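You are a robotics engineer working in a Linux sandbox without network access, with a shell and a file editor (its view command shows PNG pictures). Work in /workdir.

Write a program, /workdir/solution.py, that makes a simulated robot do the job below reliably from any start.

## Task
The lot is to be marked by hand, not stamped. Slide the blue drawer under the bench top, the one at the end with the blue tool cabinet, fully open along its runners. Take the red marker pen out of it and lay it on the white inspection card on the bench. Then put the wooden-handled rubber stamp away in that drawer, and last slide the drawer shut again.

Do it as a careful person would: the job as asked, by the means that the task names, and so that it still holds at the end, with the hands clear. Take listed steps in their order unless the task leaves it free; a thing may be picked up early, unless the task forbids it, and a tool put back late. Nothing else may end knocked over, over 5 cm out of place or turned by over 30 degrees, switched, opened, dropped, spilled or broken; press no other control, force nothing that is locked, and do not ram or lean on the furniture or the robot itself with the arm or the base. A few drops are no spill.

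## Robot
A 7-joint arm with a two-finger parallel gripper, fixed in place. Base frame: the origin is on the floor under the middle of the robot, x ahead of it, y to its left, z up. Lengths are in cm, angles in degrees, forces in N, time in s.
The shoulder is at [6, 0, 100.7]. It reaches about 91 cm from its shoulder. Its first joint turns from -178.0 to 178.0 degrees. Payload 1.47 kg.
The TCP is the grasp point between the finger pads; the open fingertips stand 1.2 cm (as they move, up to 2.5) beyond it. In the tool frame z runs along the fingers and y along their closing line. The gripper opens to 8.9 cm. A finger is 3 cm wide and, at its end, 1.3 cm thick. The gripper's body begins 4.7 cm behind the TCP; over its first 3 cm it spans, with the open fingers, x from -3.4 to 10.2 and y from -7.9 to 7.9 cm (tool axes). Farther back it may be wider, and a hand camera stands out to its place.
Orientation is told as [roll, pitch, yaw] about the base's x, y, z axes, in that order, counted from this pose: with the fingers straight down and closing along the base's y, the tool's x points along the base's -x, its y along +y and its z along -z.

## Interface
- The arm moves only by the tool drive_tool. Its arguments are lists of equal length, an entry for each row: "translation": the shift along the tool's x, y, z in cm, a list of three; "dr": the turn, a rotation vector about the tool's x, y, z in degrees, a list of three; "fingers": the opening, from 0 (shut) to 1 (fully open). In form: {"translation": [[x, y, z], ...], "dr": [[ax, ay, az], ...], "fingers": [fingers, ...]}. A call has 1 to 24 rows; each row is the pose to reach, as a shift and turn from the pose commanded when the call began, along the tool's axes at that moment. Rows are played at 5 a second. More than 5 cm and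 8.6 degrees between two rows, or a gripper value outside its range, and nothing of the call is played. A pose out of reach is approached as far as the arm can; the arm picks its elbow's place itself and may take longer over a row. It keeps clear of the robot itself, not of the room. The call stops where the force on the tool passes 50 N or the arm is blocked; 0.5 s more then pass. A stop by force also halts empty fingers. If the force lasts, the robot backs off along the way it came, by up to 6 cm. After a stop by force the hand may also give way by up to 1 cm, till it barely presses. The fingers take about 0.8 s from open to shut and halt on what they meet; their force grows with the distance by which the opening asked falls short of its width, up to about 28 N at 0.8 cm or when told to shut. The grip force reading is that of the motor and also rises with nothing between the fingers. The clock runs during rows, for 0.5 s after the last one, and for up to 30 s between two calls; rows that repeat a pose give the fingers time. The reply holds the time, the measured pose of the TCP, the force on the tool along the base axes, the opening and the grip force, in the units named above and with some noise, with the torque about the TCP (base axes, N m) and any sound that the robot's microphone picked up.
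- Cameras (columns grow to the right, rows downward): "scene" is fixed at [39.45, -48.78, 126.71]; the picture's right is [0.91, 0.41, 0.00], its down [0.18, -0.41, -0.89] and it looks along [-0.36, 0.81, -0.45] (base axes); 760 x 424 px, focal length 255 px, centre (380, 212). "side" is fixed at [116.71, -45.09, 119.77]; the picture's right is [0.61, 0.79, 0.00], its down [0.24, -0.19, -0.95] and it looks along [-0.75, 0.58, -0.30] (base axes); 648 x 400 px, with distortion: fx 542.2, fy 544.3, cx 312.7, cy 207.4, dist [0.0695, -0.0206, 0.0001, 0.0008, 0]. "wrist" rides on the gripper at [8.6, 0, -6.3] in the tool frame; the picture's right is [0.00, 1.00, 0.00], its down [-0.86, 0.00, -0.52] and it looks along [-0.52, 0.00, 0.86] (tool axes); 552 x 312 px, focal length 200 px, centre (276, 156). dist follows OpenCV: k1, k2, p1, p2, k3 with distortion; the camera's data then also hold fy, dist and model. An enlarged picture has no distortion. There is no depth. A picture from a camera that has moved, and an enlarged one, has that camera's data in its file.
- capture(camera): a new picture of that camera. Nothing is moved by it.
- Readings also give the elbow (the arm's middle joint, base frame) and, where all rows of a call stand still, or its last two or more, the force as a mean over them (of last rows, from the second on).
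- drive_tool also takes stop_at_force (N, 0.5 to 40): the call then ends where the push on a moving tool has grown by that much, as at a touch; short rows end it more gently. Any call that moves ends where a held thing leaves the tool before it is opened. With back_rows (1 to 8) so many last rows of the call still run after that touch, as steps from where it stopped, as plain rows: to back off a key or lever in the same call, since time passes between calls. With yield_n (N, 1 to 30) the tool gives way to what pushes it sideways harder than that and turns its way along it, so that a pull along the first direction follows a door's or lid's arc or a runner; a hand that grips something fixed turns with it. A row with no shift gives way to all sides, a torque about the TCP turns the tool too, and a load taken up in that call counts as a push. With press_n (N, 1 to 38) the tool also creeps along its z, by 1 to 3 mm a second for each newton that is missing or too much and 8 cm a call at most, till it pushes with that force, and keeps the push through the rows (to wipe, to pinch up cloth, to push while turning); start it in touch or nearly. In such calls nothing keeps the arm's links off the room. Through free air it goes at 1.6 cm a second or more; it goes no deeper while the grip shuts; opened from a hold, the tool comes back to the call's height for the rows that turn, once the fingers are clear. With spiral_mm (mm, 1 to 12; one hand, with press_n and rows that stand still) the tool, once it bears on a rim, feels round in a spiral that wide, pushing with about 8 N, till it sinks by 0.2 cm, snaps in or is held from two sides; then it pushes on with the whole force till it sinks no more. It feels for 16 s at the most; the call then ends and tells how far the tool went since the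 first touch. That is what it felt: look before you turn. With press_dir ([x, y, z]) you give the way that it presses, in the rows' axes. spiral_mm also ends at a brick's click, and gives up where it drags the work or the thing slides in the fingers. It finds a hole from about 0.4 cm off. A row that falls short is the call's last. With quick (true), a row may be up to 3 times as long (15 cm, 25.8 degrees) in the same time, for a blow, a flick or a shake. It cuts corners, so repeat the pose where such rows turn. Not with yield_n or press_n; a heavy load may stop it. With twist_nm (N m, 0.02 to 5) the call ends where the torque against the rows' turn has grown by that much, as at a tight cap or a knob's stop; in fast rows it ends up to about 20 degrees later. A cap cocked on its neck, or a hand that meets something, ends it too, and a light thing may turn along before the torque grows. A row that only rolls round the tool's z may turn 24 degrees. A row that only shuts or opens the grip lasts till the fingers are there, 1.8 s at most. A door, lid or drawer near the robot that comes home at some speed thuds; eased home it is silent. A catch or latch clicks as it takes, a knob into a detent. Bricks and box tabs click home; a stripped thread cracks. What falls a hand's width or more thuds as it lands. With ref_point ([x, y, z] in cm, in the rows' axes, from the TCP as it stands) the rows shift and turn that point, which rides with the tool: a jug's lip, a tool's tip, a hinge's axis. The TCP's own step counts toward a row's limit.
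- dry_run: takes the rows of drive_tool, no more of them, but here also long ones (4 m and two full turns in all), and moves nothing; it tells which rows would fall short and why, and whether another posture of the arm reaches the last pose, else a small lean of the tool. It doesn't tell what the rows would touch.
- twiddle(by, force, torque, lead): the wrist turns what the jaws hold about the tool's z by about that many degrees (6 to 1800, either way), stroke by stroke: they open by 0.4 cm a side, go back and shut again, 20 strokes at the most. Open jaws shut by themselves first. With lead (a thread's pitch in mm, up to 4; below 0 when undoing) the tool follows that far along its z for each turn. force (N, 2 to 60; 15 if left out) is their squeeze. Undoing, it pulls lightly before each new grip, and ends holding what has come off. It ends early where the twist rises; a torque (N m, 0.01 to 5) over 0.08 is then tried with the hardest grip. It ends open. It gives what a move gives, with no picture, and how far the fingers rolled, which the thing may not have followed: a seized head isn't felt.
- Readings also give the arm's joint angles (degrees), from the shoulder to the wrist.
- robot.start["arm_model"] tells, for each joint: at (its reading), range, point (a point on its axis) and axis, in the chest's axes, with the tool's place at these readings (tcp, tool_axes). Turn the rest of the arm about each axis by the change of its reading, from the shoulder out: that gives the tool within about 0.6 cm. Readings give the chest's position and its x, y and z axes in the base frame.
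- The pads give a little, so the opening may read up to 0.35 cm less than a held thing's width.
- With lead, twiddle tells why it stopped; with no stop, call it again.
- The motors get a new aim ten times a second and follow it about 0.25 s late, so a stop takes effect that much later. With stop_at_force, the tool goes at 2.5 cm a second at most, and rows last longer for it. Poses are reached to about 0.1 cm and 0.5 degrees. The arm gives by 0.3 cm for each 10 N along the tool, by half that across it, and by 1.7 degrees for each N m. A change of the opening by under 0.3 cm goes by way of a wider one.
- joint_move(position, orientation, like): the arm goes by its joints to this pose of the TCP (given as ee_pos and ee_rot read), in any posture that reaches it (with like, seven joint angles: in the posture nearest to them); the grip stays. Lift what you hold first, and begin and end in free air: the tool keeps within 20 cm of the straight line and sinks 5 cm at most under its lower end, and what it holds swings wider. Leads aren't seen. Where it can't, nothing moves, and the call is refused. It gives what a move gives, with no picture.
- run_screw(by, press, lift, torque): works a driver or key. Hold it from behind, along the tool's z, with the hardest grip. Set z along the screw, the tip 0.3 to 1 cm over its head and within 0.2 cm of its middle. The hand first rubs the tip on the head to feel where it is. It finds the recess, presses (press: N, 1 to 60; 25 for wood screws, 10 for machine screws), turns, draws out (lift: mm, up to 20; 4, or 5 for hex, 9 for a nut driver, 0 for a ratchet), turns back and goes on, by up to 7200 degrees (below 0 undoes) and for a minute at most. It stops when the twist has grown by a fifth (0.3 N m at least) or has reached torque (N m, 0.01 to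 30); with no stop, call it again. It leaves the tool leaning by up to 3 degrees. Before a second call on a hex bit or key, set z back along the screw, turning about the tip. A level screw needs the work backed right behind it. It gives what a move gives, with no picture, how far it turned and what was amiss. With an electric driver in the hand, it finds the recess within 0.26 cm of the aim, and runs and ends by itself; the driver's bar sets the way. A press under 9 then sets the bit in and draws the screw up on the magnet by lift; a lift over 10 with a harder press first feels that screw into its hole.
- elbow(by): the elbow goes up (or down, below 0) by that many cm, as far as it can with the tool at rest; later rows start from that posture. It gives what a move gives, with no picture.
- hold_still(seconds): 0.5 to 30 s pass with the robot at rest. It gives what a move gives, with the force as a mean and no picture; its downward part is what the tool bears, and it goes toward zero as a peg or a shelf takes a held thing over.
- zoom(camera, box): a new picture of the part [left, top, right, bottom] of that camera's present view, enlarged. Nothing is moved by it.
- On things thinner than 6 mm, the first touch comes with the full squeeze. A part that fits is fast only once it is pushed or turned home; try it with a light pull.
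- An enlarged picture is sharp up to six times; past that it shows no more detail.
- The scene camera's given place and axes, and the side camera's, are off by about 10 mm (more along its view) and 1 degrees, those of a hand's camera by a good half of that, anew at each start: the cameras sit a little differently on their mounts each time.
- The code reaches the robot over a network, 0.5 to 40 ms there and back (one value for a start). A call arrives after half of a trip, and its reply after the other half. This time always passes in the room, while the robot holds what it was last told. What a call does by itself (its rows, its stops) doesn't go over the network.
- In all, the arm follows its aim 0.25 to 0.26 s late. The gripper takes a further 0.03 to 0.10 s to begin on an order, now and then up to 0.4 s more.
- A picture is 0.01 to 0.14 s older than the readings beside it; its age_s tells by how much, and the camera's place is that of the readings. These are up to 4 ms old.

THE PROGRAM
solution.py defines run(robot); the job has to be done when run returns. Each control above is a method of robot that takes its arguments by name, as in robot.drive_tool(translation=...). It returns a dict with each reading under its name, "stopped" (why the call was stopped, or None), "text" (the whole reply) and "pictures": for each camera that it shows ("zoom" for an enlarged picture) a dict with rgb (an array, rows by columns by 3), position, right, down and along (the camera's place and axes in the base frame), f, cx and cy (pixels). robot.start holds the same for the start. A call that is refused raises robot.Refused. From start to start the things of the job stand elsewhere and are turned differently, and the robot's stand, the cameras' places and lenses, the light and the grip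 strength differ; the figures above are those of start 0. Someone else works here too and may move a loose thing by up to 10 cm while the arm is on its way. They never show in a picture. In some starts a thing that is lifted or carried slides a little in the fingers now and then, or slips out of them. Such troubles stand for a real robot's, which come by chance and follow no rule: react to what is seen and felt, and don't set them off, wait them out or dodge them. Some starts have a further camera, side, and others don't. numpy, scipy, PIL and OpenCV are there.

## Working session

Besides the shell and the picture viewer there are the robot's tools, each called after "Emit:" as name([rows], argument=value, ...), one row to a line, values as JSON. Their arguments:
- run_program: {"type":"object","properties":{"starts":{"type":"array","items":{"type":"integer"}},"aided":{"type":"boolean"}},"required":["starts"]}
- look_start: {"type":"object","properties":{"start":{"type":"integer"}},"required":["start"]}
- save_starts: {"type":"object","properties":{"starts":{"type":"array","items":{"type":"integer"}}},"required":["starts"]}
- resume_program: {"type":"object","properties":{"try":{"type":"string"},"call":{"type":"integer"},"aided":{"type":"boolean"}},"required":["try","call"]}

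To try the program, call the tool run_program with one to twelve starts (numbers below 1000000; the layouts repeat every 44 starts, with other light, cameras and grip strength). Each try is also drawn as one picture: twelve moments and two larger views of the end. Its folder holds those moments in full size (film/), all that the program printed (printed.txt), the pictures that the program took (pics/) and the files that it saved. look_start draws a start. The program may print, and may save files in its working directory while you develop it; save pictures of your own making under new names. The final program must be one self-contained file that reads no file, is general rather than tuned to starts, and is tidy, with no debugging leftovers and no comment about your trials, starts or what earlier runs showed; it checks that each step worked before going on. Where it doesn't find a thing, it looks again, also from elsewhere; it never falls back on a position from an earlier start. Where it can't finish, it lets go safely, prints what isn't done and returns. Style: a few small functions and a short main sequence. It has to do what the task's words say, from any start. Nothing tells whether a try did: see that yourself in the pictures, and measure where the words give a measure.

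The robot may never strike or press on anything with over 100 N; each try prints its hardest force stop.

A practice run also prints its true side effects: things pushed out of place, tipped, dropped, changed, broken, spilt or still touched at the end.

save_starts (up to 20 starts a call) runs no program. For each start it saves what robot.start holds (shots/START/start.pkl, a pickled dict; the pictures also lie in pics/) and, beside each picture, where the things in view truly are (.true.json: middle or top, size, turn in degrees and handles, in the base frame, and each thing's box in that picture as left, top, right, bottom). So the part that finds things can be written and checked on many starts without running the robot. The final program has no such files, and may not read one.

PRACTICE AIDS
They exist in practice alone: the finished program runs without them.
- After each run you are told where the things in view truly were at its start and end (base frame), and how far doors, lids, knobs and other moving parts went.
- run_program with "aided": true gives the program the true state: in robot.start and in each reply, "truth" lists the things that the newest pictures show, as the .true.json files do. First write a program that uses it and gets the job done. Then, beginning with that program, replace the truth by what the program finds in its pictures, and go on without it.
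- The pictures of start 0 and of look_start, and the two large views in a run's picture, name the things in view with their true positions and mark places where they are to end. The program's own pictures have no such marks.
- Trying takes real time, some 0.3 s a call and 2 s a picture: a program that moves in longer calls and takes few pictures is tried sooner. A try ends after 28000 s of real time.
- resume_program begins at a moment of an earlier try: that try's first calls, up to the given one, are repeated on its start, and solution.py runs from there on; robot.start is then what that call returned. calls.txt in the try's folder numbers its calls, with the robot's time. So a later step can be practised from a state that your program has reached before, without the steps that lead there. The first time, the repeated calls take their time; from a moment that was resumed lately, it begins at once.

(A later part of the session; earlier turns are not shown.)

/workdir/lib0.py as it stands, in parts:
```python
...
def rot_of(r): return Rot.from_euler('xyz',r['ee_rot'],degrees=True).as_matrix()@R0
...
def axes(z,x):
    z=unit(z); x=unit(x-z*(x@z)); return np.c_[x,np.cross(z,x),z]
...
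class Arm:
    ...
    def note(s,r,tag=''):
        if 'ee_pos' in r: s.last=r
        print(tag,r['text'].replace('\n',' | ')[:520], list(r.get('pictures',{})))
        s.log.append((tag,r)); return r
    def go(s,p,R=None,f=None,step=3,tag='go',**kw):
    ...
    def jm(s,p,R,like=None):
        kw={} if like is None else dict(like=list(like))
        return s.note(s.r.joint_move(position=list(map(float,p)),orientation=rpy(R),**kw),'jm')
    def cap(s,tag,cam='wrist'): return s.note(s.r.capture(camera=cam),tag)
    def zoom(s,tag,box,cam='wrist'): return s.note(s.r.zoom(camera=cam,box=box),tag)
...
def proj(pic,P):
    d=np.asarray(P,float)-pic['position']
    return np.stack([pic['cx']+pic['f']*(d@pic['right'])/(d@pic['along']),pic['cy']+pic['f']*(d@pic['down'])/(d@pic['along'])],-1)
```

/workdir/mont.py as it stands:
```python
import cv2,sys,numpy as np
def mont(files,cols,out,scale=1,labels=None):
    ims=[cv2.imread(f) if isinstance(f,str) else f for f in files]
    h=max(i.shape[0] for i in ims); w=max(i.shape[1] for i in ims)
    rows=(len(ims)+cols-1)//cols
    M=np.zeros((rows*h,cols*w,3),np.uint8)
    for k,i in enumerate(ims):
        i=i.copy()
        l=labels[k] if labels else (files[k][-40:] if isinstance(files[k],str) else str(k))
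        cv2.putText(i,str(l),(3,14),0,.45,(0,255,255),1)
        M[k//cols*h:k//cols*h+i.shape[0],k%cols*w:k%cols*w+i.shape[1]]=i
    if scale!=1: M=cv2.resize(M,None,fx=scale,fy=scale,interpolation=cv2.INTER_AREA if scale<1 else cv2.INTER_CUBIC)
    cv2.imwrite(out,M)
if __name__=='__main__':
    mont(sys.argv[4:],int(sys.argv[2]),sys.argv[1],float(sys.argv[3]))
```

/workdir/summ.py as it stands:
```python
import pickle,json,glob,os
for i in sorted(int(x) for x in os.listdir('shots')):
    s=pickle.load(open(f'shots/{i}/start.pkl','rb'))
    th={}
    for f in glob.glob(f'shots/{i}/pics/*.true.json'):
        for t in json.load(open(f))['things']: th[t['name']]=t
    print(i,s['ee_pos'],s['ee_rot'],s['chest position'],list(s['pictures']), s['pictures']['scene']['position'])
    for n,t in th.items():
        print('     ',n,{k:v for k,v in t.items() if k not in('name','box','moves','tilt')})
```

View /workdir/runs/004_start0/film.png

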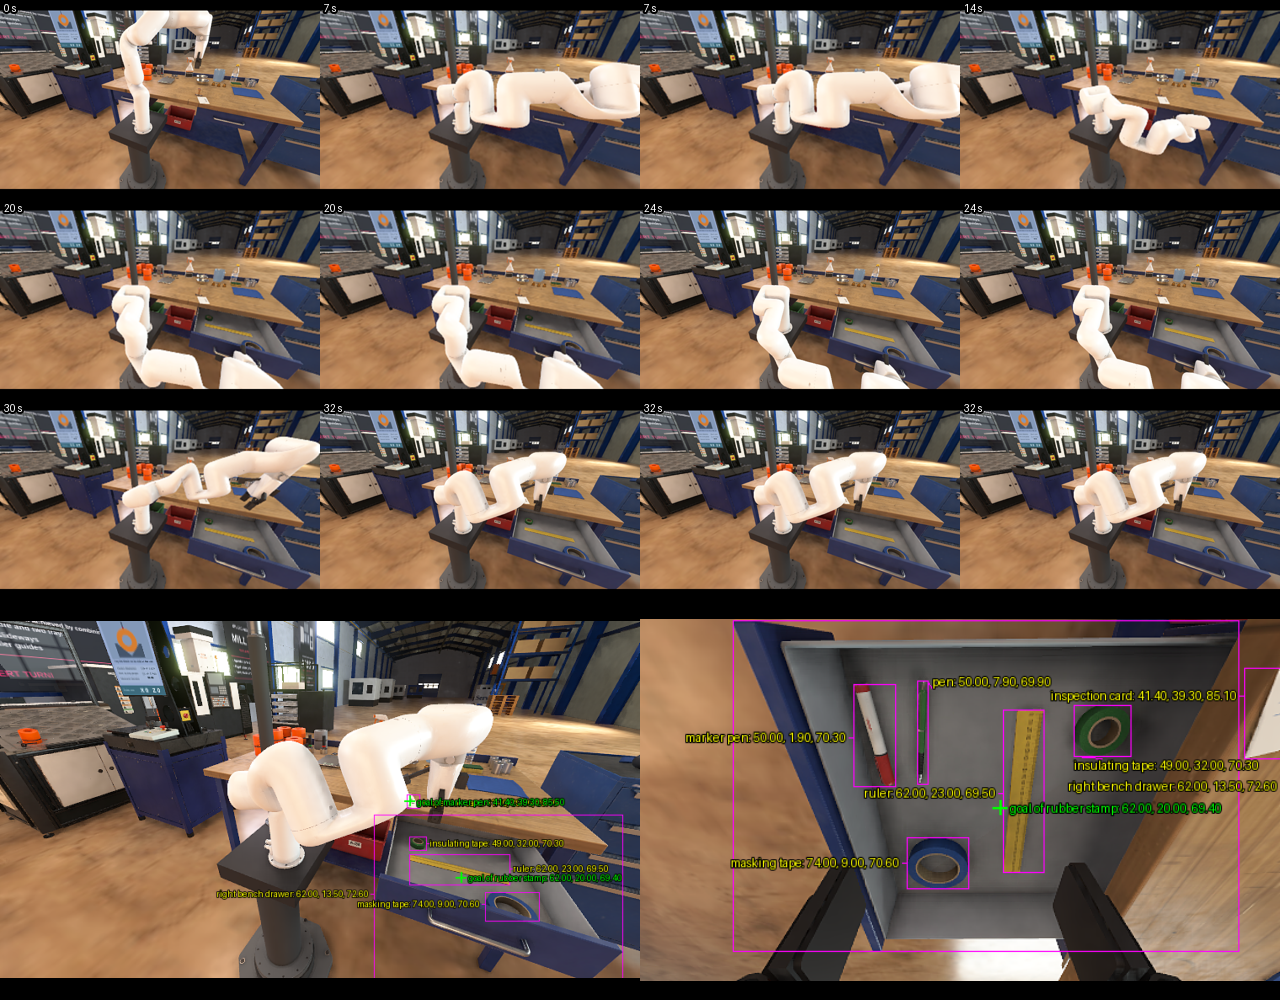

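```bash
cd /workdir; P=runs/004_start0/pics; python3 mont.py v/a.png 3 1 $P/{003_wrist,004_zoom,007_wrist,009_wrist,010_zoom,012_wrist,016_wrist,032_wrist,033_zoom}.png; python3 mont.py v/b.png 2 1 $P/{013_side,018_zoom,025_side,036_side}.png; python3 -c "
import pickle
L=pickle.load(open('runs/004_start0/log.pkl','rb'))
for t,r in L:
    if r.get('stopped'): print(r['text']); print({k:v for k,v in r.items() if k not in ('text','truth')})
for t,r in L:
    if t=='in2': print(r.keys()); [print(x) for x in r['truth']]; print({k:v for k,v in r['pictures']['wrist'].items() if k!='rgb'})
    if t=='inz': print({k:(v if k!='rgb' else v.shape) for k,v in r['pictures']['zoom'].items()})
"
```

```text
clock: 23.6
ee_pos: [61.78, -6.49, 74.65]
ee_rot: [55.5, -0.2, -0.1]
ft_force: [1.0, 1.2, -1.0]
wrist_torque: [0.01, -0.01, 0.18]
finger_gap: 1.16
grip_force: 28.0
joint angles: [107.3, -110.5, -86.5, 81.3, -55.6, 83.4, -175.4]
elbow: [19.2, -24.95, 90.47]
joints allow a turn about the tool's z of: [360.0, 0.0]
chest position: [-0.0, -0.0, 100.7]
chest axes: [[1.0, 0.0, 0.0], [0.0, 1.0, 0.0], [0.0, 0.0, 1.0]]
stopped in row 7: the force on the tool changed by as much as was asked; the commanded pose now lies on the row's line, as far along as the tool got
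{'stopped': "stopped in row 7: the force on the tool changed by as much as was asked; the commanded pose now lies on the row's line, as far along as the tool got", 'clock': 23.6, 'ee_pos': [61.78, -6.49, 74.65], 'ee_rot': [55.5, -0.2, -0.1], 'ft_force': [1.0, 1.2, -1.0], 'wrist_torque': [0.01, -0.01, 0.18], 'finger_gap': 1.16, 'grip_force': 28.0, 'joint angles': [107.3, -110.5, -86.5, 81.3, -55.6, 83.4, -175.4], 'elbow': [19.2, -24.95, 90.47], "joints allow a turn about the tool's z of": [360.0, 0.0], 'chest position': [-0.0, -0.0, 100.7], 'chest axes': [[1.0, 0.0, 0.0], [0.0, 1.0, 0.0], [0.0, 0.0, 1.0]], 'stopped in row 7': "the force on the tool changed by as much as was asked; the commanded pose now lies on the row's line, as far along as the tool got", 'pictures': {}}
{'position': array([ 56.03,  13.66, 109.23]), 'right': array([-0.0045,  1.    , -0.0023]), 'down': array([0.9894, 0.0048, 0.1451]), 'along': array([ 0.1451, -0.0017, -0.9894]), 'f': 399.1, 'cx': 276.0, 'cy': 156.0, 'age_s': 0.024, 'rgb': (312, 552, 3)}
dict_keys(['stopped', 'text', 'taken', 'truth', 'pictures'])
{'name': 'right bench drawer', 'centre': [62.0, 13.5, 72.6], 'handles': [[62.0, -6.4, 74.5]], 'moves': 'slides', 'axis': [0.0, -1.0, 0.0], 'now': 38.0, 'shut_open': [0.0, 38.0]}
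{'name': 'marker pen', 'centre': [50.0, 1.9, 70.3], 'size': [13.5, 2.0, 1.8], 'yaw': 5.0, 'tilt': 0, 'foot_top_z': [69.4, 71.2]}
{'name': 'inspection card', 'centre': [41.4, 39.3, 85.1], 'size': [12.7, 7.6, 0.2], 'yaw': -74.0, 'tilt': 0, 'foot_top_z': [84.9, 85.3]}
{'name': 'rubber stamp', 'centre': [37.0, 48.6, 88.9], 'size': [6.2, 3.2, 7.8], 'yaw': 0.0, 'tilt': 0, 'foot_top_z': [85.0, 92.8], 'handles': [[37.0, 48.6, 91.1]]}
{'name': 'bench drawer right', 'top': [62.0, 20.0, 69.4], 'size': [42.0, 36.0], 'yaw': 0.0}
{'name': 'pen', 'centre': [50.0, 7.9, 69.9], 'size': [14.2, 1.2, 1.0], 'yaw': -8.0, 'tilt': 0, 'foot_top_z': [69.4, 70.4]}
{'name': 'ruler', 'centre': [62.0, 23.0, 69.5], 'size': [31.2, 3.4, 0.3], 'yaw': 2.0, 'tilt': 0, 'foot_top_z': [69.4, 69.7]}
{'name': 'insulating tape', 'centre': [49.0, 32.0, 70.3], 'size': [6.2, 6.2, 1.9], 'yaw': 0.0, 'tilt': 0, 'foot_top_z': [69.4, 71.3]}
{'name': 'masking tape', 'centre': [74.0, 9.0, 70.6], 'size': [11.2, 11.2, 2.5], 'yaw': 0.0, 'tilt': 0, 'foot_top_z': [69.4, 71.9]}
{'position': array([ 40.07,  13.33, 101.78]), 'right': array([ 0.006 ,  1.    , -0.0023]), 'down': array([ 0.845 , -0.0038,  0.5347]), 'along': array([ 0.5347, -0.0052, -0.845 ]), 'f': 199.5, 'cx': 276.0, 'cy': 156.0, 'age_s': 0.04}
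```

View /workdir/v/a.png

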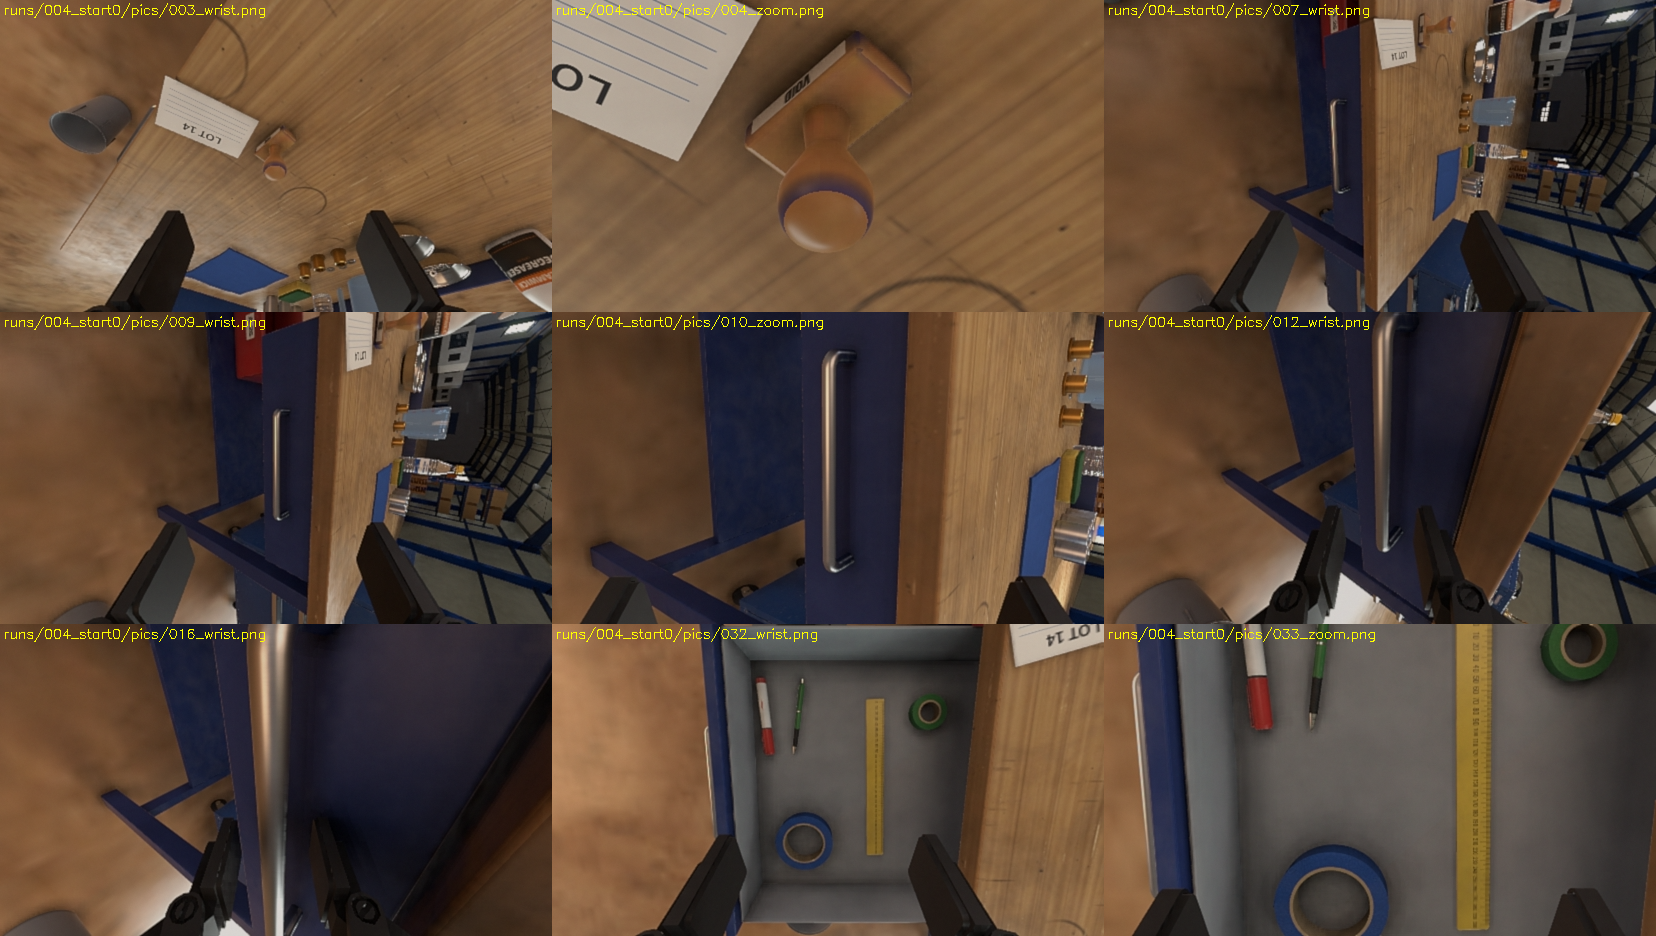

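View /workdir/v/b.png

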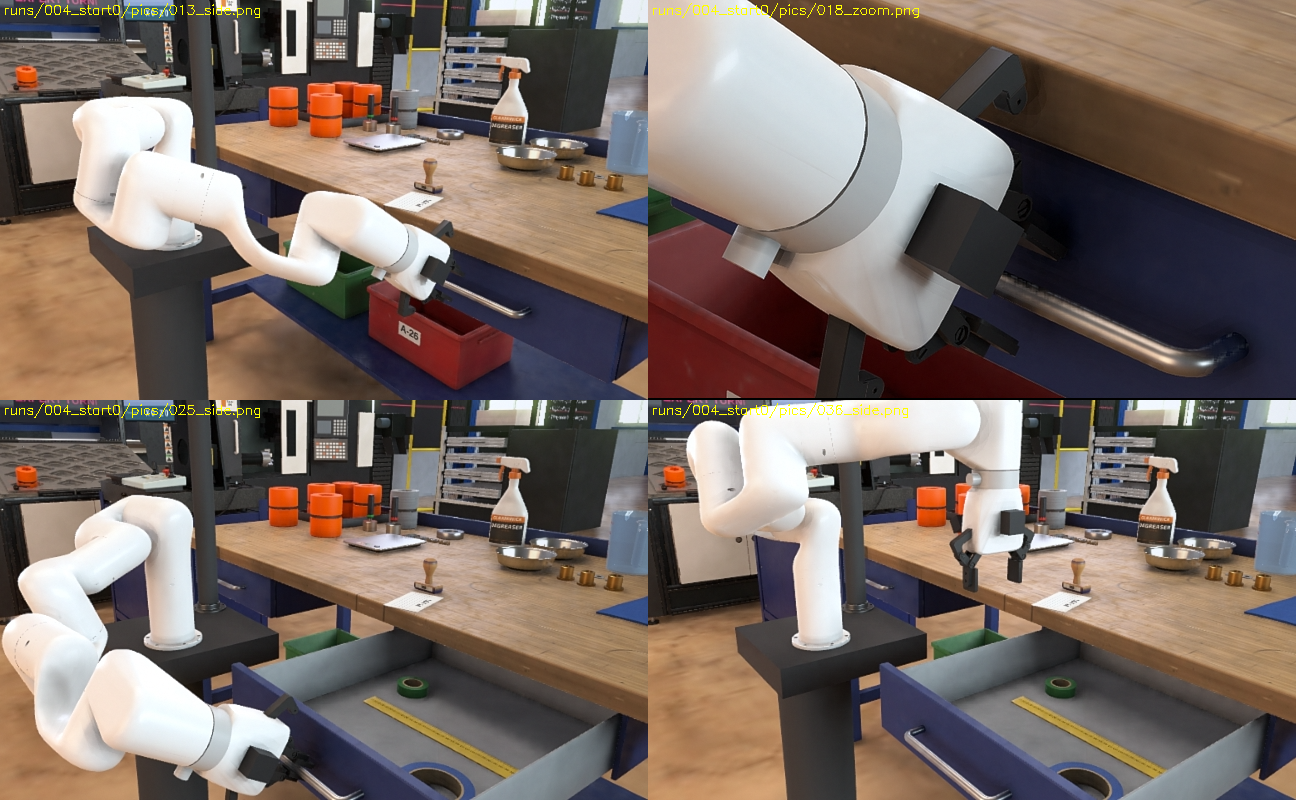

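```bash
cd /workdir; cat lib0.py > solution.py; cat >> solution.py <<'E'
def run(robot):
    a=Arm(robot)
    import builtins
    try:
        R=axes(-UP,np.array([1.,0,0]))
        a.jm([36,15,108],R,like=[25,0,0,95,0,95,25])
        for f in (1,.7,.45,.2,0):
            a.go(a.p,R,f=f); a.note(robot.hold_still(seconds=1))
            u,v=proj(a.cap('g','scene')['pictures']['scene'],a.p+[0,0,10]); a.cap('gw%s'%f)
            if f==1:
                a.go(a.p,axes(-UP,np.array([.3,-1.,0]))); R2=a.R
                a.zoom('gz%s'%f,[u-90,v-50,u+90,v+50],'scene'); a.go(a.p,R)
            a.go(a.p,R2); a.zoom('gz%s'%f,[u-90,v-50,u+90,v+50],'scene');a.go(a.p,R)
        for f in (.2,.45,1):
            a.go([36,18,95],R,f=f)
            for b in (0,2,4,6,8,10,13,16):
                a.go([36,18,85-b],R)
                r=a.go([36,33,85-b],R,stop_at_force=3,step=1)
                print('PROBE',f,b,r['ee_pos'],r['finger_gap'],r['ft_force'],r['wrist_torque'],r['stopped'])
                a.go([36,18,85-b],R)
    finally:
        pickle.dump(a.log,open('log.pkl','wb'))
E
```

```text
(no output)
```

Emit:
run_program(starts=[0], aided=true)

```text
start 0: the program ran to its end; ended at 222 s after 114 calls; force stops 0; side effects: none; picture: runs/005_start0/film.png
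truly, at the start (base frame, cm): right bench drawer middle [62.0, 51.5, 72.6], slid to 0.0 (shut 0.0, open 38.0); inspection card middle [41.4, 39.3, 85.1], turned -74.0 degrees; rubber stamp middle [37.0, 48.6, 88.9], turned 0.0 degrees
truly, at the end (base frame, cm): right bench drawer middle [62.0, 51.5, 72.6], slid to 0.0 (shut 0.0, open 38.0); inspection card middle [41.4, 39.3, 85.1], turned -74.0 degrees; rubber stamp middle [37.0, 48.6, 88.9], turned 0.0 degrees
truly, parts that move: right bench drawer slides from 0 (shut) to 380 (open) mm: 0 at the start, 0 to 0 on the way, 0 at the end
180.0, -260.0] | chest position: [-0.0, -0.0, 100.7] | chest axes: [[1.0, 0.0, 0.0], [0.0, 1.0, 0.0], [0.0, 0.0, 1.0]] | stopped in row 10: the force on the tool changed by as much as was asked; the commanded po []
PROBE 1 13 [35.76, 27.06, 72.08] 8.82 [0.2, 0.6, 0.0] [0.01, 0.03, 0.0] stopped in row 10: the force on the tool changed by as much as was asked; the commanded pose now lies on the row's line, as far along as the tool got
go clock: 215.3 | ee_pos: [35.97, 17.93, 71.95] | ee_rot: [-0.1, -0.2, -179.7] | ft_force: [0.0, 0.6, 0.0] | wrist_torque: [0.02, -0.05, 0.02] | finger_gap: 8.82 | grip_force: 0.1 | joint angles: [13.5, 13.6, 14.5, 153.0, -13.0, 14.2, 40.0] | elbow: [17.31, 3.92, 127.89] | joints allow a turn about the tool's z of: [190.0, -250.0] | chest position: [-0.0, -0.0, 100.7] | chest axes: [[1.0, 0.0, 0.0], [0.0, 1.0, 0.0], [0.0, 0.0, 1.0]] []
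go clock: 216.2 | ee_pos: [35.95, 18.11, 69.0] | ee_rot: [0.1, 0.2, 179.9] | ft_force: [-0.6, 0.3, 0.4] | wrist_torque: [-0.01, 0.0, -0.01] | finger_gap: 8.82 | grip_force: 0.1 | joint angles: [19.3, 20.2, 7.9, 151.5, -19.3, 8.9, 45.9] | elbow: [19.84, 5.69, 126.5] | joints allow a turn about the tool's z of: [190.0, -260.0] | chest position: [-0.0, -0.0, 100.7] | chest axes: [[1.0, 0.0, 0.0], [0.0, 1.0, 0.0], [0.0, 0.0, 1.0]] []
go clock: 220.8 | ee_pos: [36.2, 27.14, 68.88] | ee_rot: [0.0, 0.2, 179.9] | ft_force: [0.1, -0.1, 0.2] | wrist_torque: [0.01, -0.01, -0.02] | finger_gap: 8.82 | grip_force: 0.3 | joint angles: [29.9, 25.8, 9.3, 140.5, -17.1, 14.5, 54.9] | elbow: [20.31, 9.23, 124.92] | joints allow a turn about the tool's z of: [180.0, -270.0] | chest position: [-0.0, -0.0, 100.7] | chest axes: [[1.0, 0.0, 0.0], [0.0, 1.0, 0.0], [0.0, 0.0, 1.0]] | stopped in row 10: the force on the tool changed by as much as was asked; the commanded []
PROBE 1 16 [36.2, 27.14, 68.88] 8.82 [0.1, -0.1, 0.2] [0.01, -0.01, -0.02] stopped in row 10: the force on the tool changed by as much as was asked; the commanded pose now lies on the row's line, as far along as the tool got
go clock: 222.4 | ee_pos: [35.72, 18.02, 69.01] | ee_rot: [0.2, -0.2, 180.0] | ft_force: [0.5, 0.6, -0.1] | wrist_torque: [-0.01, 0.03, 0.02] | finger_gap: 8.82 | grip_force: 0.1 | joint angles: [19.3, 20.0, 8.1, 151.8, -18.0, 9.2, 44.8] | elbow: [19.78, 5.63, 126.72] | joints allow a turn about the tool's z of: [190.0, -260.0] | chest position: [-0.0, -0.0, 100.7] | chest axes: [[1.0, 0.0, 0.0], [0.0, 1.0, 0.0], [0.0, 0.0, 1.0]] []
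```

```bash
cd /workdir; grep PROBE runs/005_start0/printed.txt | cut -c1-90; head -3 runs/005_start0/printed.txt | cut -c1-300; P=runs/005_start0/pics; python3 mont.py v/a.png 3 .7 $P/*zoom.png;  python3 mont.py v/b.png 3 .7 $P/*wrist.png
```

```text
PROBE 0.2 0 [36.23, 30.56, 84.93] 1.75 [-0.6, -1.2, 0.2] [0.03, 0.01, 0.01] stopped in row
PROBE 0.2 2 [35.88, 28.12, 83.13] 1.76 [-1.1, -2.3, 0.9] [0.09, 0.0, 0.01] stopped in row 
PROBE 0.2 4 [36.11, 28.08, 80.97] 1.81 [-0.7, -0.5, 0.3] [0.05, 0.02, -0.01] stopped in ro
PROBE 0.2 6 [35.88, 28.02, 78.83] 1.81 [-0.8, 0.0, 0.1] [0.02, 0.0, -0.01] stopped in row 
PROBE 0.2 8 [35.87, 28.0, 76.89] 1.81 [0.9, 0.0, -0.2] [0.01, -0.01, -0.01] stopped in row
PROBE 0.2 10 [36.14, 27.34, 75.06] 1.81 [-0.2, -0.1, -0.4] [0.04, 0.0, -0.03] stopped in r
PROBE 0.2 13 [35.97, 27.2, 71.96] 1.81 [0.0, -0.7, -0.2] [0.03, 0.02, 0.01] stopped in row
PROBE 0.2 16 [35.94, 27.26, 68.91] 1.81 [0.5, -0.2, -0.4] [0.07, -0.01, 0.0] stopped in ro
PROBE 0.45 0 [35.83, 29.46, 85.0] 3.97 [-0.6, -1.7, 0.0] [0.03, 0.0, 0.0] stopped in row 1
PROBE 0.45 2 [36.24, 29.35, 83.18] 3.95 [0.1, -0.4, 0.3] [0.04, -0.01, 0.05] stopped in ro
PROBE 0.45 4 [36.15, 27.02, 81.09] 3.97 [-0.4, -1.6, 0.5] [0.03, -0.03, 0.0] stopped in ro
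PROBE 0.45 6 [35.97, 27.02, 79.02] 3.94 [-0.1, -1.8, -0.2] [0.06, -0.07, 0.05] stopped in 
PROBE 0.45 8 [36.03, 27.3, 76.91] 3.97 [0.1, -0.7, 0.0] [0.0, 0.0, -0.01] stopped in row 1
PROBE 0.45 10 [36.01, 27.21, 74.96] 3.98 [0.1, 0.3, -0.3] [-0.01, 0.0, -0.02] stopped in r
PROBE 0.45 13 [35.84, 27.19, 72.11] 3.98 [-0.1, -1.4, -0.1] [0.0, -0.01, -0.01] stopped in
PROBE 0.45 16 [35.91, 27.17, 68.96] 3.98 [-1.2, 0.2, 0.3] [0.01, -0.01, 0.0] stopped in ro
PROBE 1 0 [35.78, 27.34, 84.94] 8.82 [-1.4, -2.5, 0.5] [0.07, 0.0, 0.03] stopped in row 11
PROBE 1 2 [35.91, 27.0, 83.07] 8.81 [0.1, -1.1, 0.4] [0.01, -0.01, 0.0] stopped in row 10:
PROBE 1 4 [36.0, 25.97, 80.98] 8.84 [0.2, 0.0, -0.1] [0.03, -0.03, 0.01] stopped in row 10
PROBE 1 6 [35.99, 25.06, 78.87] 8.84 [-0.2, -1.1, 0.4] [0.07, -0.01, 0.04] stopped in row 
PROBE 1 8 [36.14, 25.04, 77.07] 8.84 [-1.3, 0.0, -0.3] [0.03, -0.02, 0.05] stopped in row 
PROBE 1 10 [36.04, 25.77, 75.11] 8.81 [0.2, 0.0, -1.1] [-0.04, -0.04, 0.05] stopped in row
PROBE 1 13 [35.76, 27.06, 72.08] 8.82 [0.2, 0.6, 0.0] [0.01, 0.03, 0.0] stopped in row 10:
PROBE 1 16 [36.2, 27.14, 68.88] 8.82 [0.1, -0.1, 0.2] [0.01, -0.01, -0.02] stopped in row 
jm clock: 3.7 | ee_pos: [35.99, 15.0, 108.01] | ee_rot: [0.2, 0.0, -180.0] | ft_force: [-0.8, -0.2, -0.3] | wrist_torque: [0.02, -0.01, 0.0] | finger_gap: 8.85 | grip_force: 0.1 | joint angles: [7.9, -28.8, 14.2, 124.4, 6.7, 83.7, 19.6] | elbow: [-3.79, 0.11, 128.93] | chest position: [-0.0, -0.0, 1
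go clock: 4.4 | ee_pos: [36.0, 14.99, 108.02] | ee_rot: [-0.3, -0.2, -179.9] | ft_force: [0.6, 0.2, -0.4] | wrist_torque: [0.0, -0.03, 0.0] | finger_gap: 8.85 | grip_force: 0.0 | joint angles: [7.9, -28.8, 13.9, 124.4, 7.0, 83.8, 19.3] | elbow: [-3.65, 0.08, 128.98] | joints allow a turn about the t
 clock: 6.0 | ee_pos: [36.0, 15.0, 108.02] | ee_rot: [-0.3, -0.2, -179.9] | ft_force: [0.1, -0.6, 0.1] | mean force: [-0.11, 0.09, 0.18] | wrist_torque: [0.0, -0.03, 0.03] | finger_gap: 8.85 | grip_force: 0.1 | joint angles: [7.9, -28.8, 13.9, 124.4, 7.0, 83.7, 19.3] | elbow: [-3.65, 0.08, 128.98] |
```

View /workdir/v/a.png

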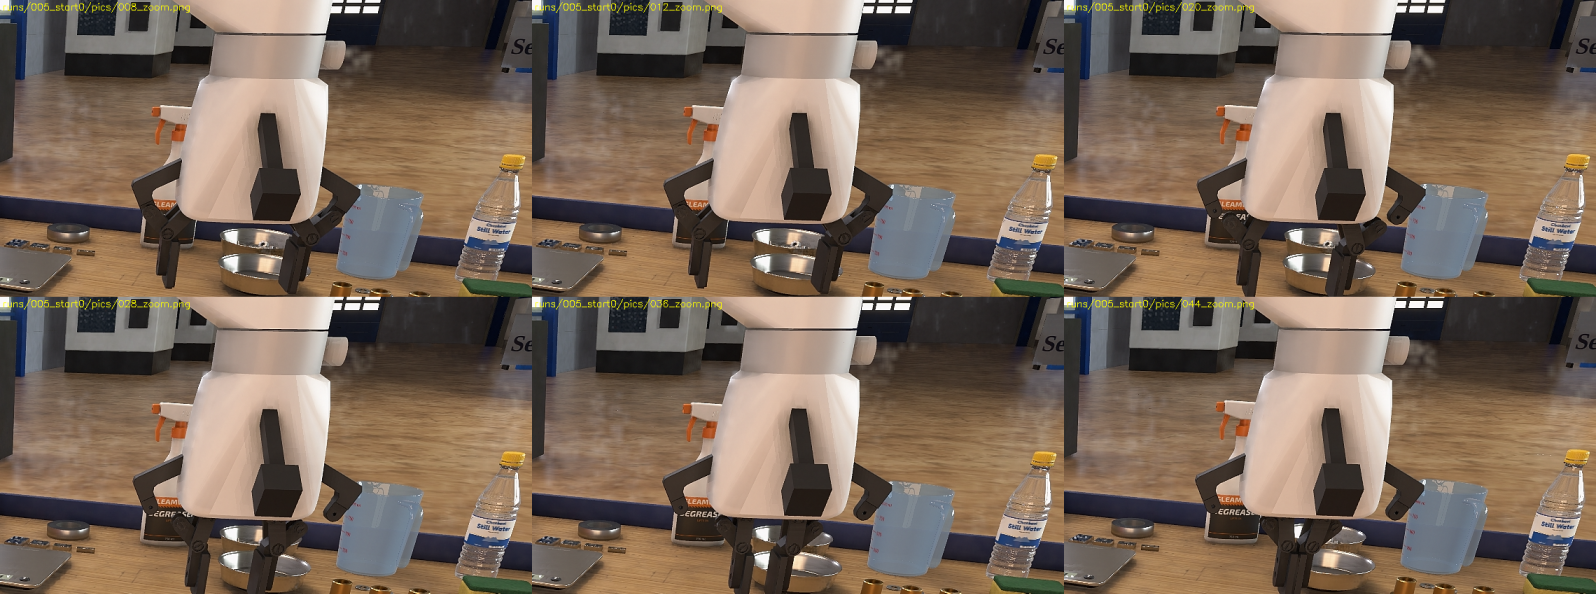

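View /workdir/v/b.png

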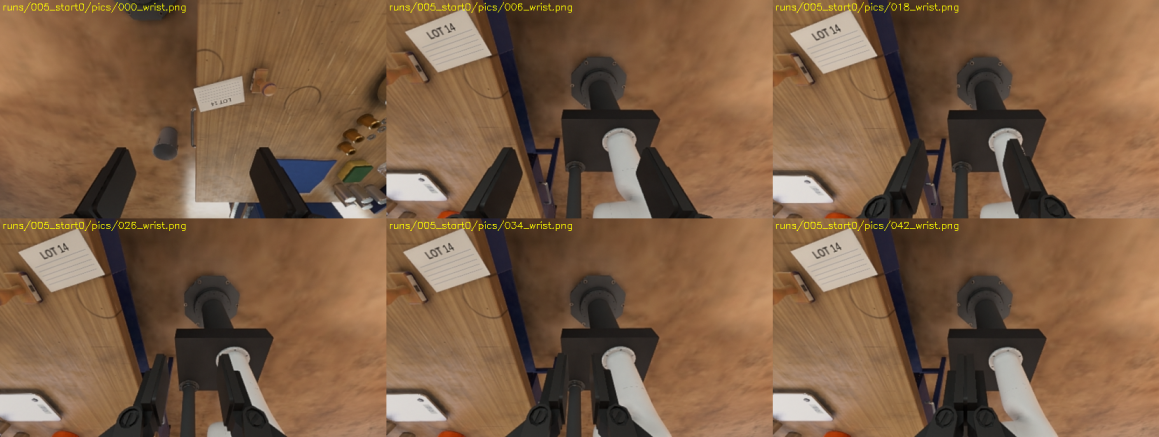

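```bash
cd /workdir
cat > kin.py <<'E'
import numpy as np
from scipy.spatial.transform import Rotation as Rot
class Kin:
    def __init__(s,start):
        m=start['arm_model']; c=np.array(start['chest position'])
        s.at=np.array(m['at']); s.lo,s.hi=np.array(m['range']).T
        s.point=np.array(m['point'])+c; s.axis=np.array(m['axis']); s.axis/=np.linalg.norm(s.axis,axis=1)[:,None]
        s.tcp=np.array(m['tcp'])+c; s.tool=np.array(m['tool_axes']).T
    def fk(s,q):
        R=np.tile(np.eye(3),(len(q),1,1)); t=np.zeros((len(q),3)); P=[];A=[]
        for p,a,d in zip(s.point,s.axis,np.radians(q-s.at).T):
            P.append(R@p+t); A.append(R@a)
            R=R@Rot.from_rotvec(d[:,None]*a).as_matrix(); t=P[-1]-R@p
        return np.stack(P,1),np.stack(A,1),R@s.tcp+t,R@s.tool
    def ik(s,q,p,R,n=20,w=None):
        w=np.ones(7) if w is None else w
        for _ in range(n):
            P,A,tp,tR=s.fk(q)
            e=np.c_[(p-tp)/30,Rot.from_matrix(R@tR.transpose(0,2,1)).as_rotvec()]
            J=np.concatenate([np.cross(A,tp[:,None]-P)/30,A],2)*w[:,None]
            dq=(J@np.linalg.solve(J.transpose(0,2,1)@J+1e-4*np.eye(6),e[...,None]))[...,0]*w
            dq/=np.maximum(1,np.abs(dq).max(1)/.3)[:,None]
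            q=np.clip(q+np.degrees(dq),s.lo,s.hi)
        return q,np.linalg.norm(e,axis=1)*30
E
cat > t1.py <<'E'
import pickle,numpy as np
from kin import *; from lib0 import *
np.set_printoptions(precision=1,suppress=True,linewidth=160)
k=Kin(pickle.load(open('shots/0/start.pkl','rb')))
for run in ('004','005'):
  L=[r for t,r in pickle.load(open(f'runs/{run}_start0/log.pkl','rb')) if 'joint angles' in r]
  for a,b in list(zip(L,L[1:]))[:(14 if run=='004' else 60)]:
    q=np.array([a['joint angles']]); pa,pb=np.array(a['ee_pos']),np.array(b['ee_pos']); Ra,Rb=rot_of(a),rot_of(b)
    if np.linalg.norm(pa-pb)<9: continue
    w=Rot.from_matrix(Ra.T@Rb).as_rotvec()
    for t in np.linspace(0,1,20): q,e=k.ik(q,pa+t*(pb-pa),(Ra@Rot.from_rotvec(t*w).as_matrix())[None],4)
    print(np.array(b['joint angles']),q[0]-b['joint angles'],k.fk(np.array([b['joint angles']]))[2][0]-pb)
E
python3 t1.py
```

```text
[  54.9   -1.     5.4  104.8   -1.8   70.1 -164.4] [ 0.7 -0.  -0.7 -0.   0.  -0.   0. ] [-0. -0. -0.]
[ 128.8  -65.5  -94.3   74.4  -11.    91.7 -164.2] [-144.9   99.4  105.9   -2.5   51.7   10.4  -10.8] [-0.   0.1 -0.1]
[ 126.2  -77.8  -95.8   82.2  -22.8   84.3 -166.7] [ 0.6  5.  -5.   0.5  6.2 -1.7 -3.8] [0. 0. 0.]
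[ 131.7  -87.7 -106.   102.   -37.9   37.8 -159.4] [ 0.2  0.8 -0.5  0.   1.4 -0.4 -0.7] [-0.  0. -0.]
[ 119.3  -92.4 -106.9  100.4  -38.6   47.9 -169.8] [ 0.2  0.8 -0.5  0.1  1.1 -0.4 -0.6] [-0.  0. -0.]
[ 108.7  -98.9  -99.4   88.9  -43.    69.5 -177. ] [-0.2 -0.9  0.8 -0.1 -1.1  0.5  2. ] [-0.  0. -0.]
[ 112.8  -93.3  -66.    67.6  -45.4  103.4 -163.5] [ 0.4 -0.9  1.4 -0.2 -1.2  0.8  0.5] [ 0.  0. -0.]
[ 176.5  -65.9  -95.9   26.5  -61.8  129.4 -149.9] [-1.5  0.   0.   0.2  0.1 -0.1  0. ] [-0.  0. -0.]
[ 10.9 -24.   18.3 141.7   8.5  61.7  23.5] [-0.1 -0.   0.1 -0.   0.   0.1  0. ] [ 0. -0. -0.]
[ 10.1 -12.3  21.2 150.5   7.   41.2  25.5] [ 0.  -0.   0.   0.   0.1  0.  -0. ] [ 0. -0. -0.]
[ 15.5   3.   29.8 135.1  -2.1  42.2  46.8] [-0.4 -0.   0.4  0.1  0.1 -0.1 -0. ] [ 0. -0.  0.]
[ 10.4 -12.6  21.2 151.    6.6  40.8  26.4] [-0.1  0.1  0.1 -0.1 -0.   0.  -0. ] [-0.  0.  0.]
[ 14.5   1.7  28.6 140.2  -0.8  38.1  43.6] [-0.1 -0.   0.1  0.  -0.1 -0.1  0.1] [-0. -0. -0.]
[ 10.2  -9.6  21.7 152.3   5.7  36.7  27.1] [-0.1 -0.   0.1 -0.  -0.   0.   0. ] [-0. -0. -0.]
[ 15.2   5.5  27.5 140.5  -4.7  34.6  46.5] [-0.2  0.   0.3  0.   0.   0.  -0. ] [ 0.1 -0.   0. ]
[  9.5  -6.   21.7 152.7   3.8  32.8  27.9] [-0.1  0.   0.1 -0.   0.   0.1 -0. ] [0. 0. 0.]
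[ 16.5   8.7  25.9 141.6  -6.8  30.4  48. ] [-0.2 -0.   0.2  0.  -0.1  0.1  0.1] [ 0.  0. -0.]
[  9.5  -2.1  21.5 153.2   1.5  29.1  29.6] [-0.3 -0.   0.3 -0.   0.1  0.1 -0. ] [ 0. -0. -0.]
[ 18.5  12.   23.5 141.7 -10.7  27.4  51. ] [-0.2  0.   0.3  0.  -0.2  0.1  0.2] [ 0. -0.  0.]
[  9.5   2.1  21.3 153.5  -2.1  24.8  32.6] [-0.1  0.   0.1  0.   0.1  0.  -0.1] [0. 0. 0.]
[ 19.8  14.8  20.7 142.2 -12.2  24.1  51.1] [-0.3  0.   0.3  0.1 -0.2 -0.1  0.2] [0. 0. 0.]
[ 10.5   6.9  19.5 153.6  -7.5  20.   36.9] [-0.1  0.   0.1 -0.   0.1  0.   0.1] [0. 0. 0.]
[ 23.9  20.2  15.7 142.  -16.1  18.9  54. ] [-0.4 -0.   0.4  0.  -0.2  0.   0.1] [ 0. -0. -0.]
[ 13.   13.1  15.  152.9 -13.9  15.1  41. ] [-0.4  0.   0.3  0.  -0.3  0.   0.2] [-0.  0. -0.]
[ 28.6  25.7  10.5 140.9 -17.6  14.   55.2] [-0.3  0.1  0.3 -0.  -0.5  0.   0.4] [ 0. -0.  0.]
[ 18.8  20.3   8.  151.5 -19.4   9.   45.5] [-0.2 -0.   0.1 -0.  -0.5  0.1  0.4] [-0.  0. -0.]
[ 11.9 -22.6  17.8 140.8   7.4  61.1  24.8] [-0.4  0.   0.3 -0.   0.1  0.1 -0.1] [0. 0. 0.]
[ 11.6 -12.8  19.8 151.    6.9  41.1  25.8] [-0.1 -0.   0.1  0.   0.1  0.1 -0.2] [0.1 0.  0. ]
[ 16.2   0.8  28.4 137.4  -0.2  41.7  44.8] [-0.2 -0.1  0.1  0.  -0.   0.  -0.1] [-0.  0. -0.]
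[ 11.6 -12.8  19.8 151.2   6.5  41.2  26.2] [-0.1 -0.   0.2  0.  -0.   0.1 -0.1] [ 0.1 -0.   0. ]
[ 16.5   3.8  27.7 137.8  -3.1  38.8  46.5] [-0.2  0.   0.2 -0.1 -0.1  0.1  0.1] [-0. -0. -0.]
[ 11.1  -9.5  20.2 152.4   5.6  36.7  26.5] [-0.1  0.1  0.1 -0.  -0.1 -0.   0.1] [-0.  0.  0.]
[ 10.9  -6.2  20.6 153.3   4.3  32.5  27.7] [-0.1 -0.   0.1  0.   0.1 -0.  -0. ] [-0.  0. -0.]
```

```bash
cd /workdir; cat > dev.py <<'E'
import json,cv2,numpy as np
np.set_printoptions(precision=2,suppress=True,linewidth=160)
def load(f):
    d={k:(np.array(v) if isinstance(v,list) else v) for k,v in json.load(open(f.replace('.png','.json'))).items()}
    d['rgb']=cv2.imread(f)[...,::-1].copy(); return d
def proj(pic,P):
    d=np.asarray(P,float)-pic['position']; w=np.maximum(d@pic['along'],1e-3)
    return np.stack([pic['cx']+pic['f']*(d@pic['right'])/w,pic['cy']+pic['f']*(d@pic['down'])/w],-1)
def box(im,pic,lo,hi,col,s=1):
    import itertools
    C=np.array(list(itertools.product(*zip(lo,hi))),float)
    for i in range(8):
        for j in range(i):
            if bin(i^j).count('1')==1:
                u=(proj(pic,np.linspace(C[i],C[j],2))*s).round().astype(int); cv2.line(im,tuple(u[0]),tuple(u[1]),col,1,cv2.LINE_AA)
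E
cat > t2.py <<'E'
from dev import *; from mont import mont
def big(p,s=1.5): return cv2.convertScaleAbs(cv2.resize(p['rgb'][...,::-1],None,fx=s,fy=s,interpolation=cv2.INTER_CUBIC),alpha=1.5)
out=[]
for f in ('runs/005_start0/pics/042_wrist.png','runs/004_start0/pics/036_side.png','runs/004_start0/pics/032_wrist.png','runs/004_start0/pics/035_wrist.png'):
    p=load(f); s=1.5 if 'wrist' in f else 1.27; im=big(p,s)
    if '042' in f or '036' in f:
        box(im,p,[-16,-12,66],[20,21,74],(0,255,0),s); box(im,p,[-11,12,74],[-6,17,130],(0,255,255),s)
    if '042' not in f:
        box(im,p,[39,-3.4,65.5],[85,-1.6,79.5],(0,255,0),s); box(im,p,[40.5,-1.6,69.4],[83.5,45,78.5],(0,0,255),s); box(im,p,[52.5,-6.4,74.5],[71.5,-6.4,74.5],(255,0,255),s)
        box(im,p,[30,33,80.5],[100,33,85],(255,255,0),s)
    out.append(im)
mont(out,2,'v/a.png')
E
python3 t2.py
```

```text
(no output)
```

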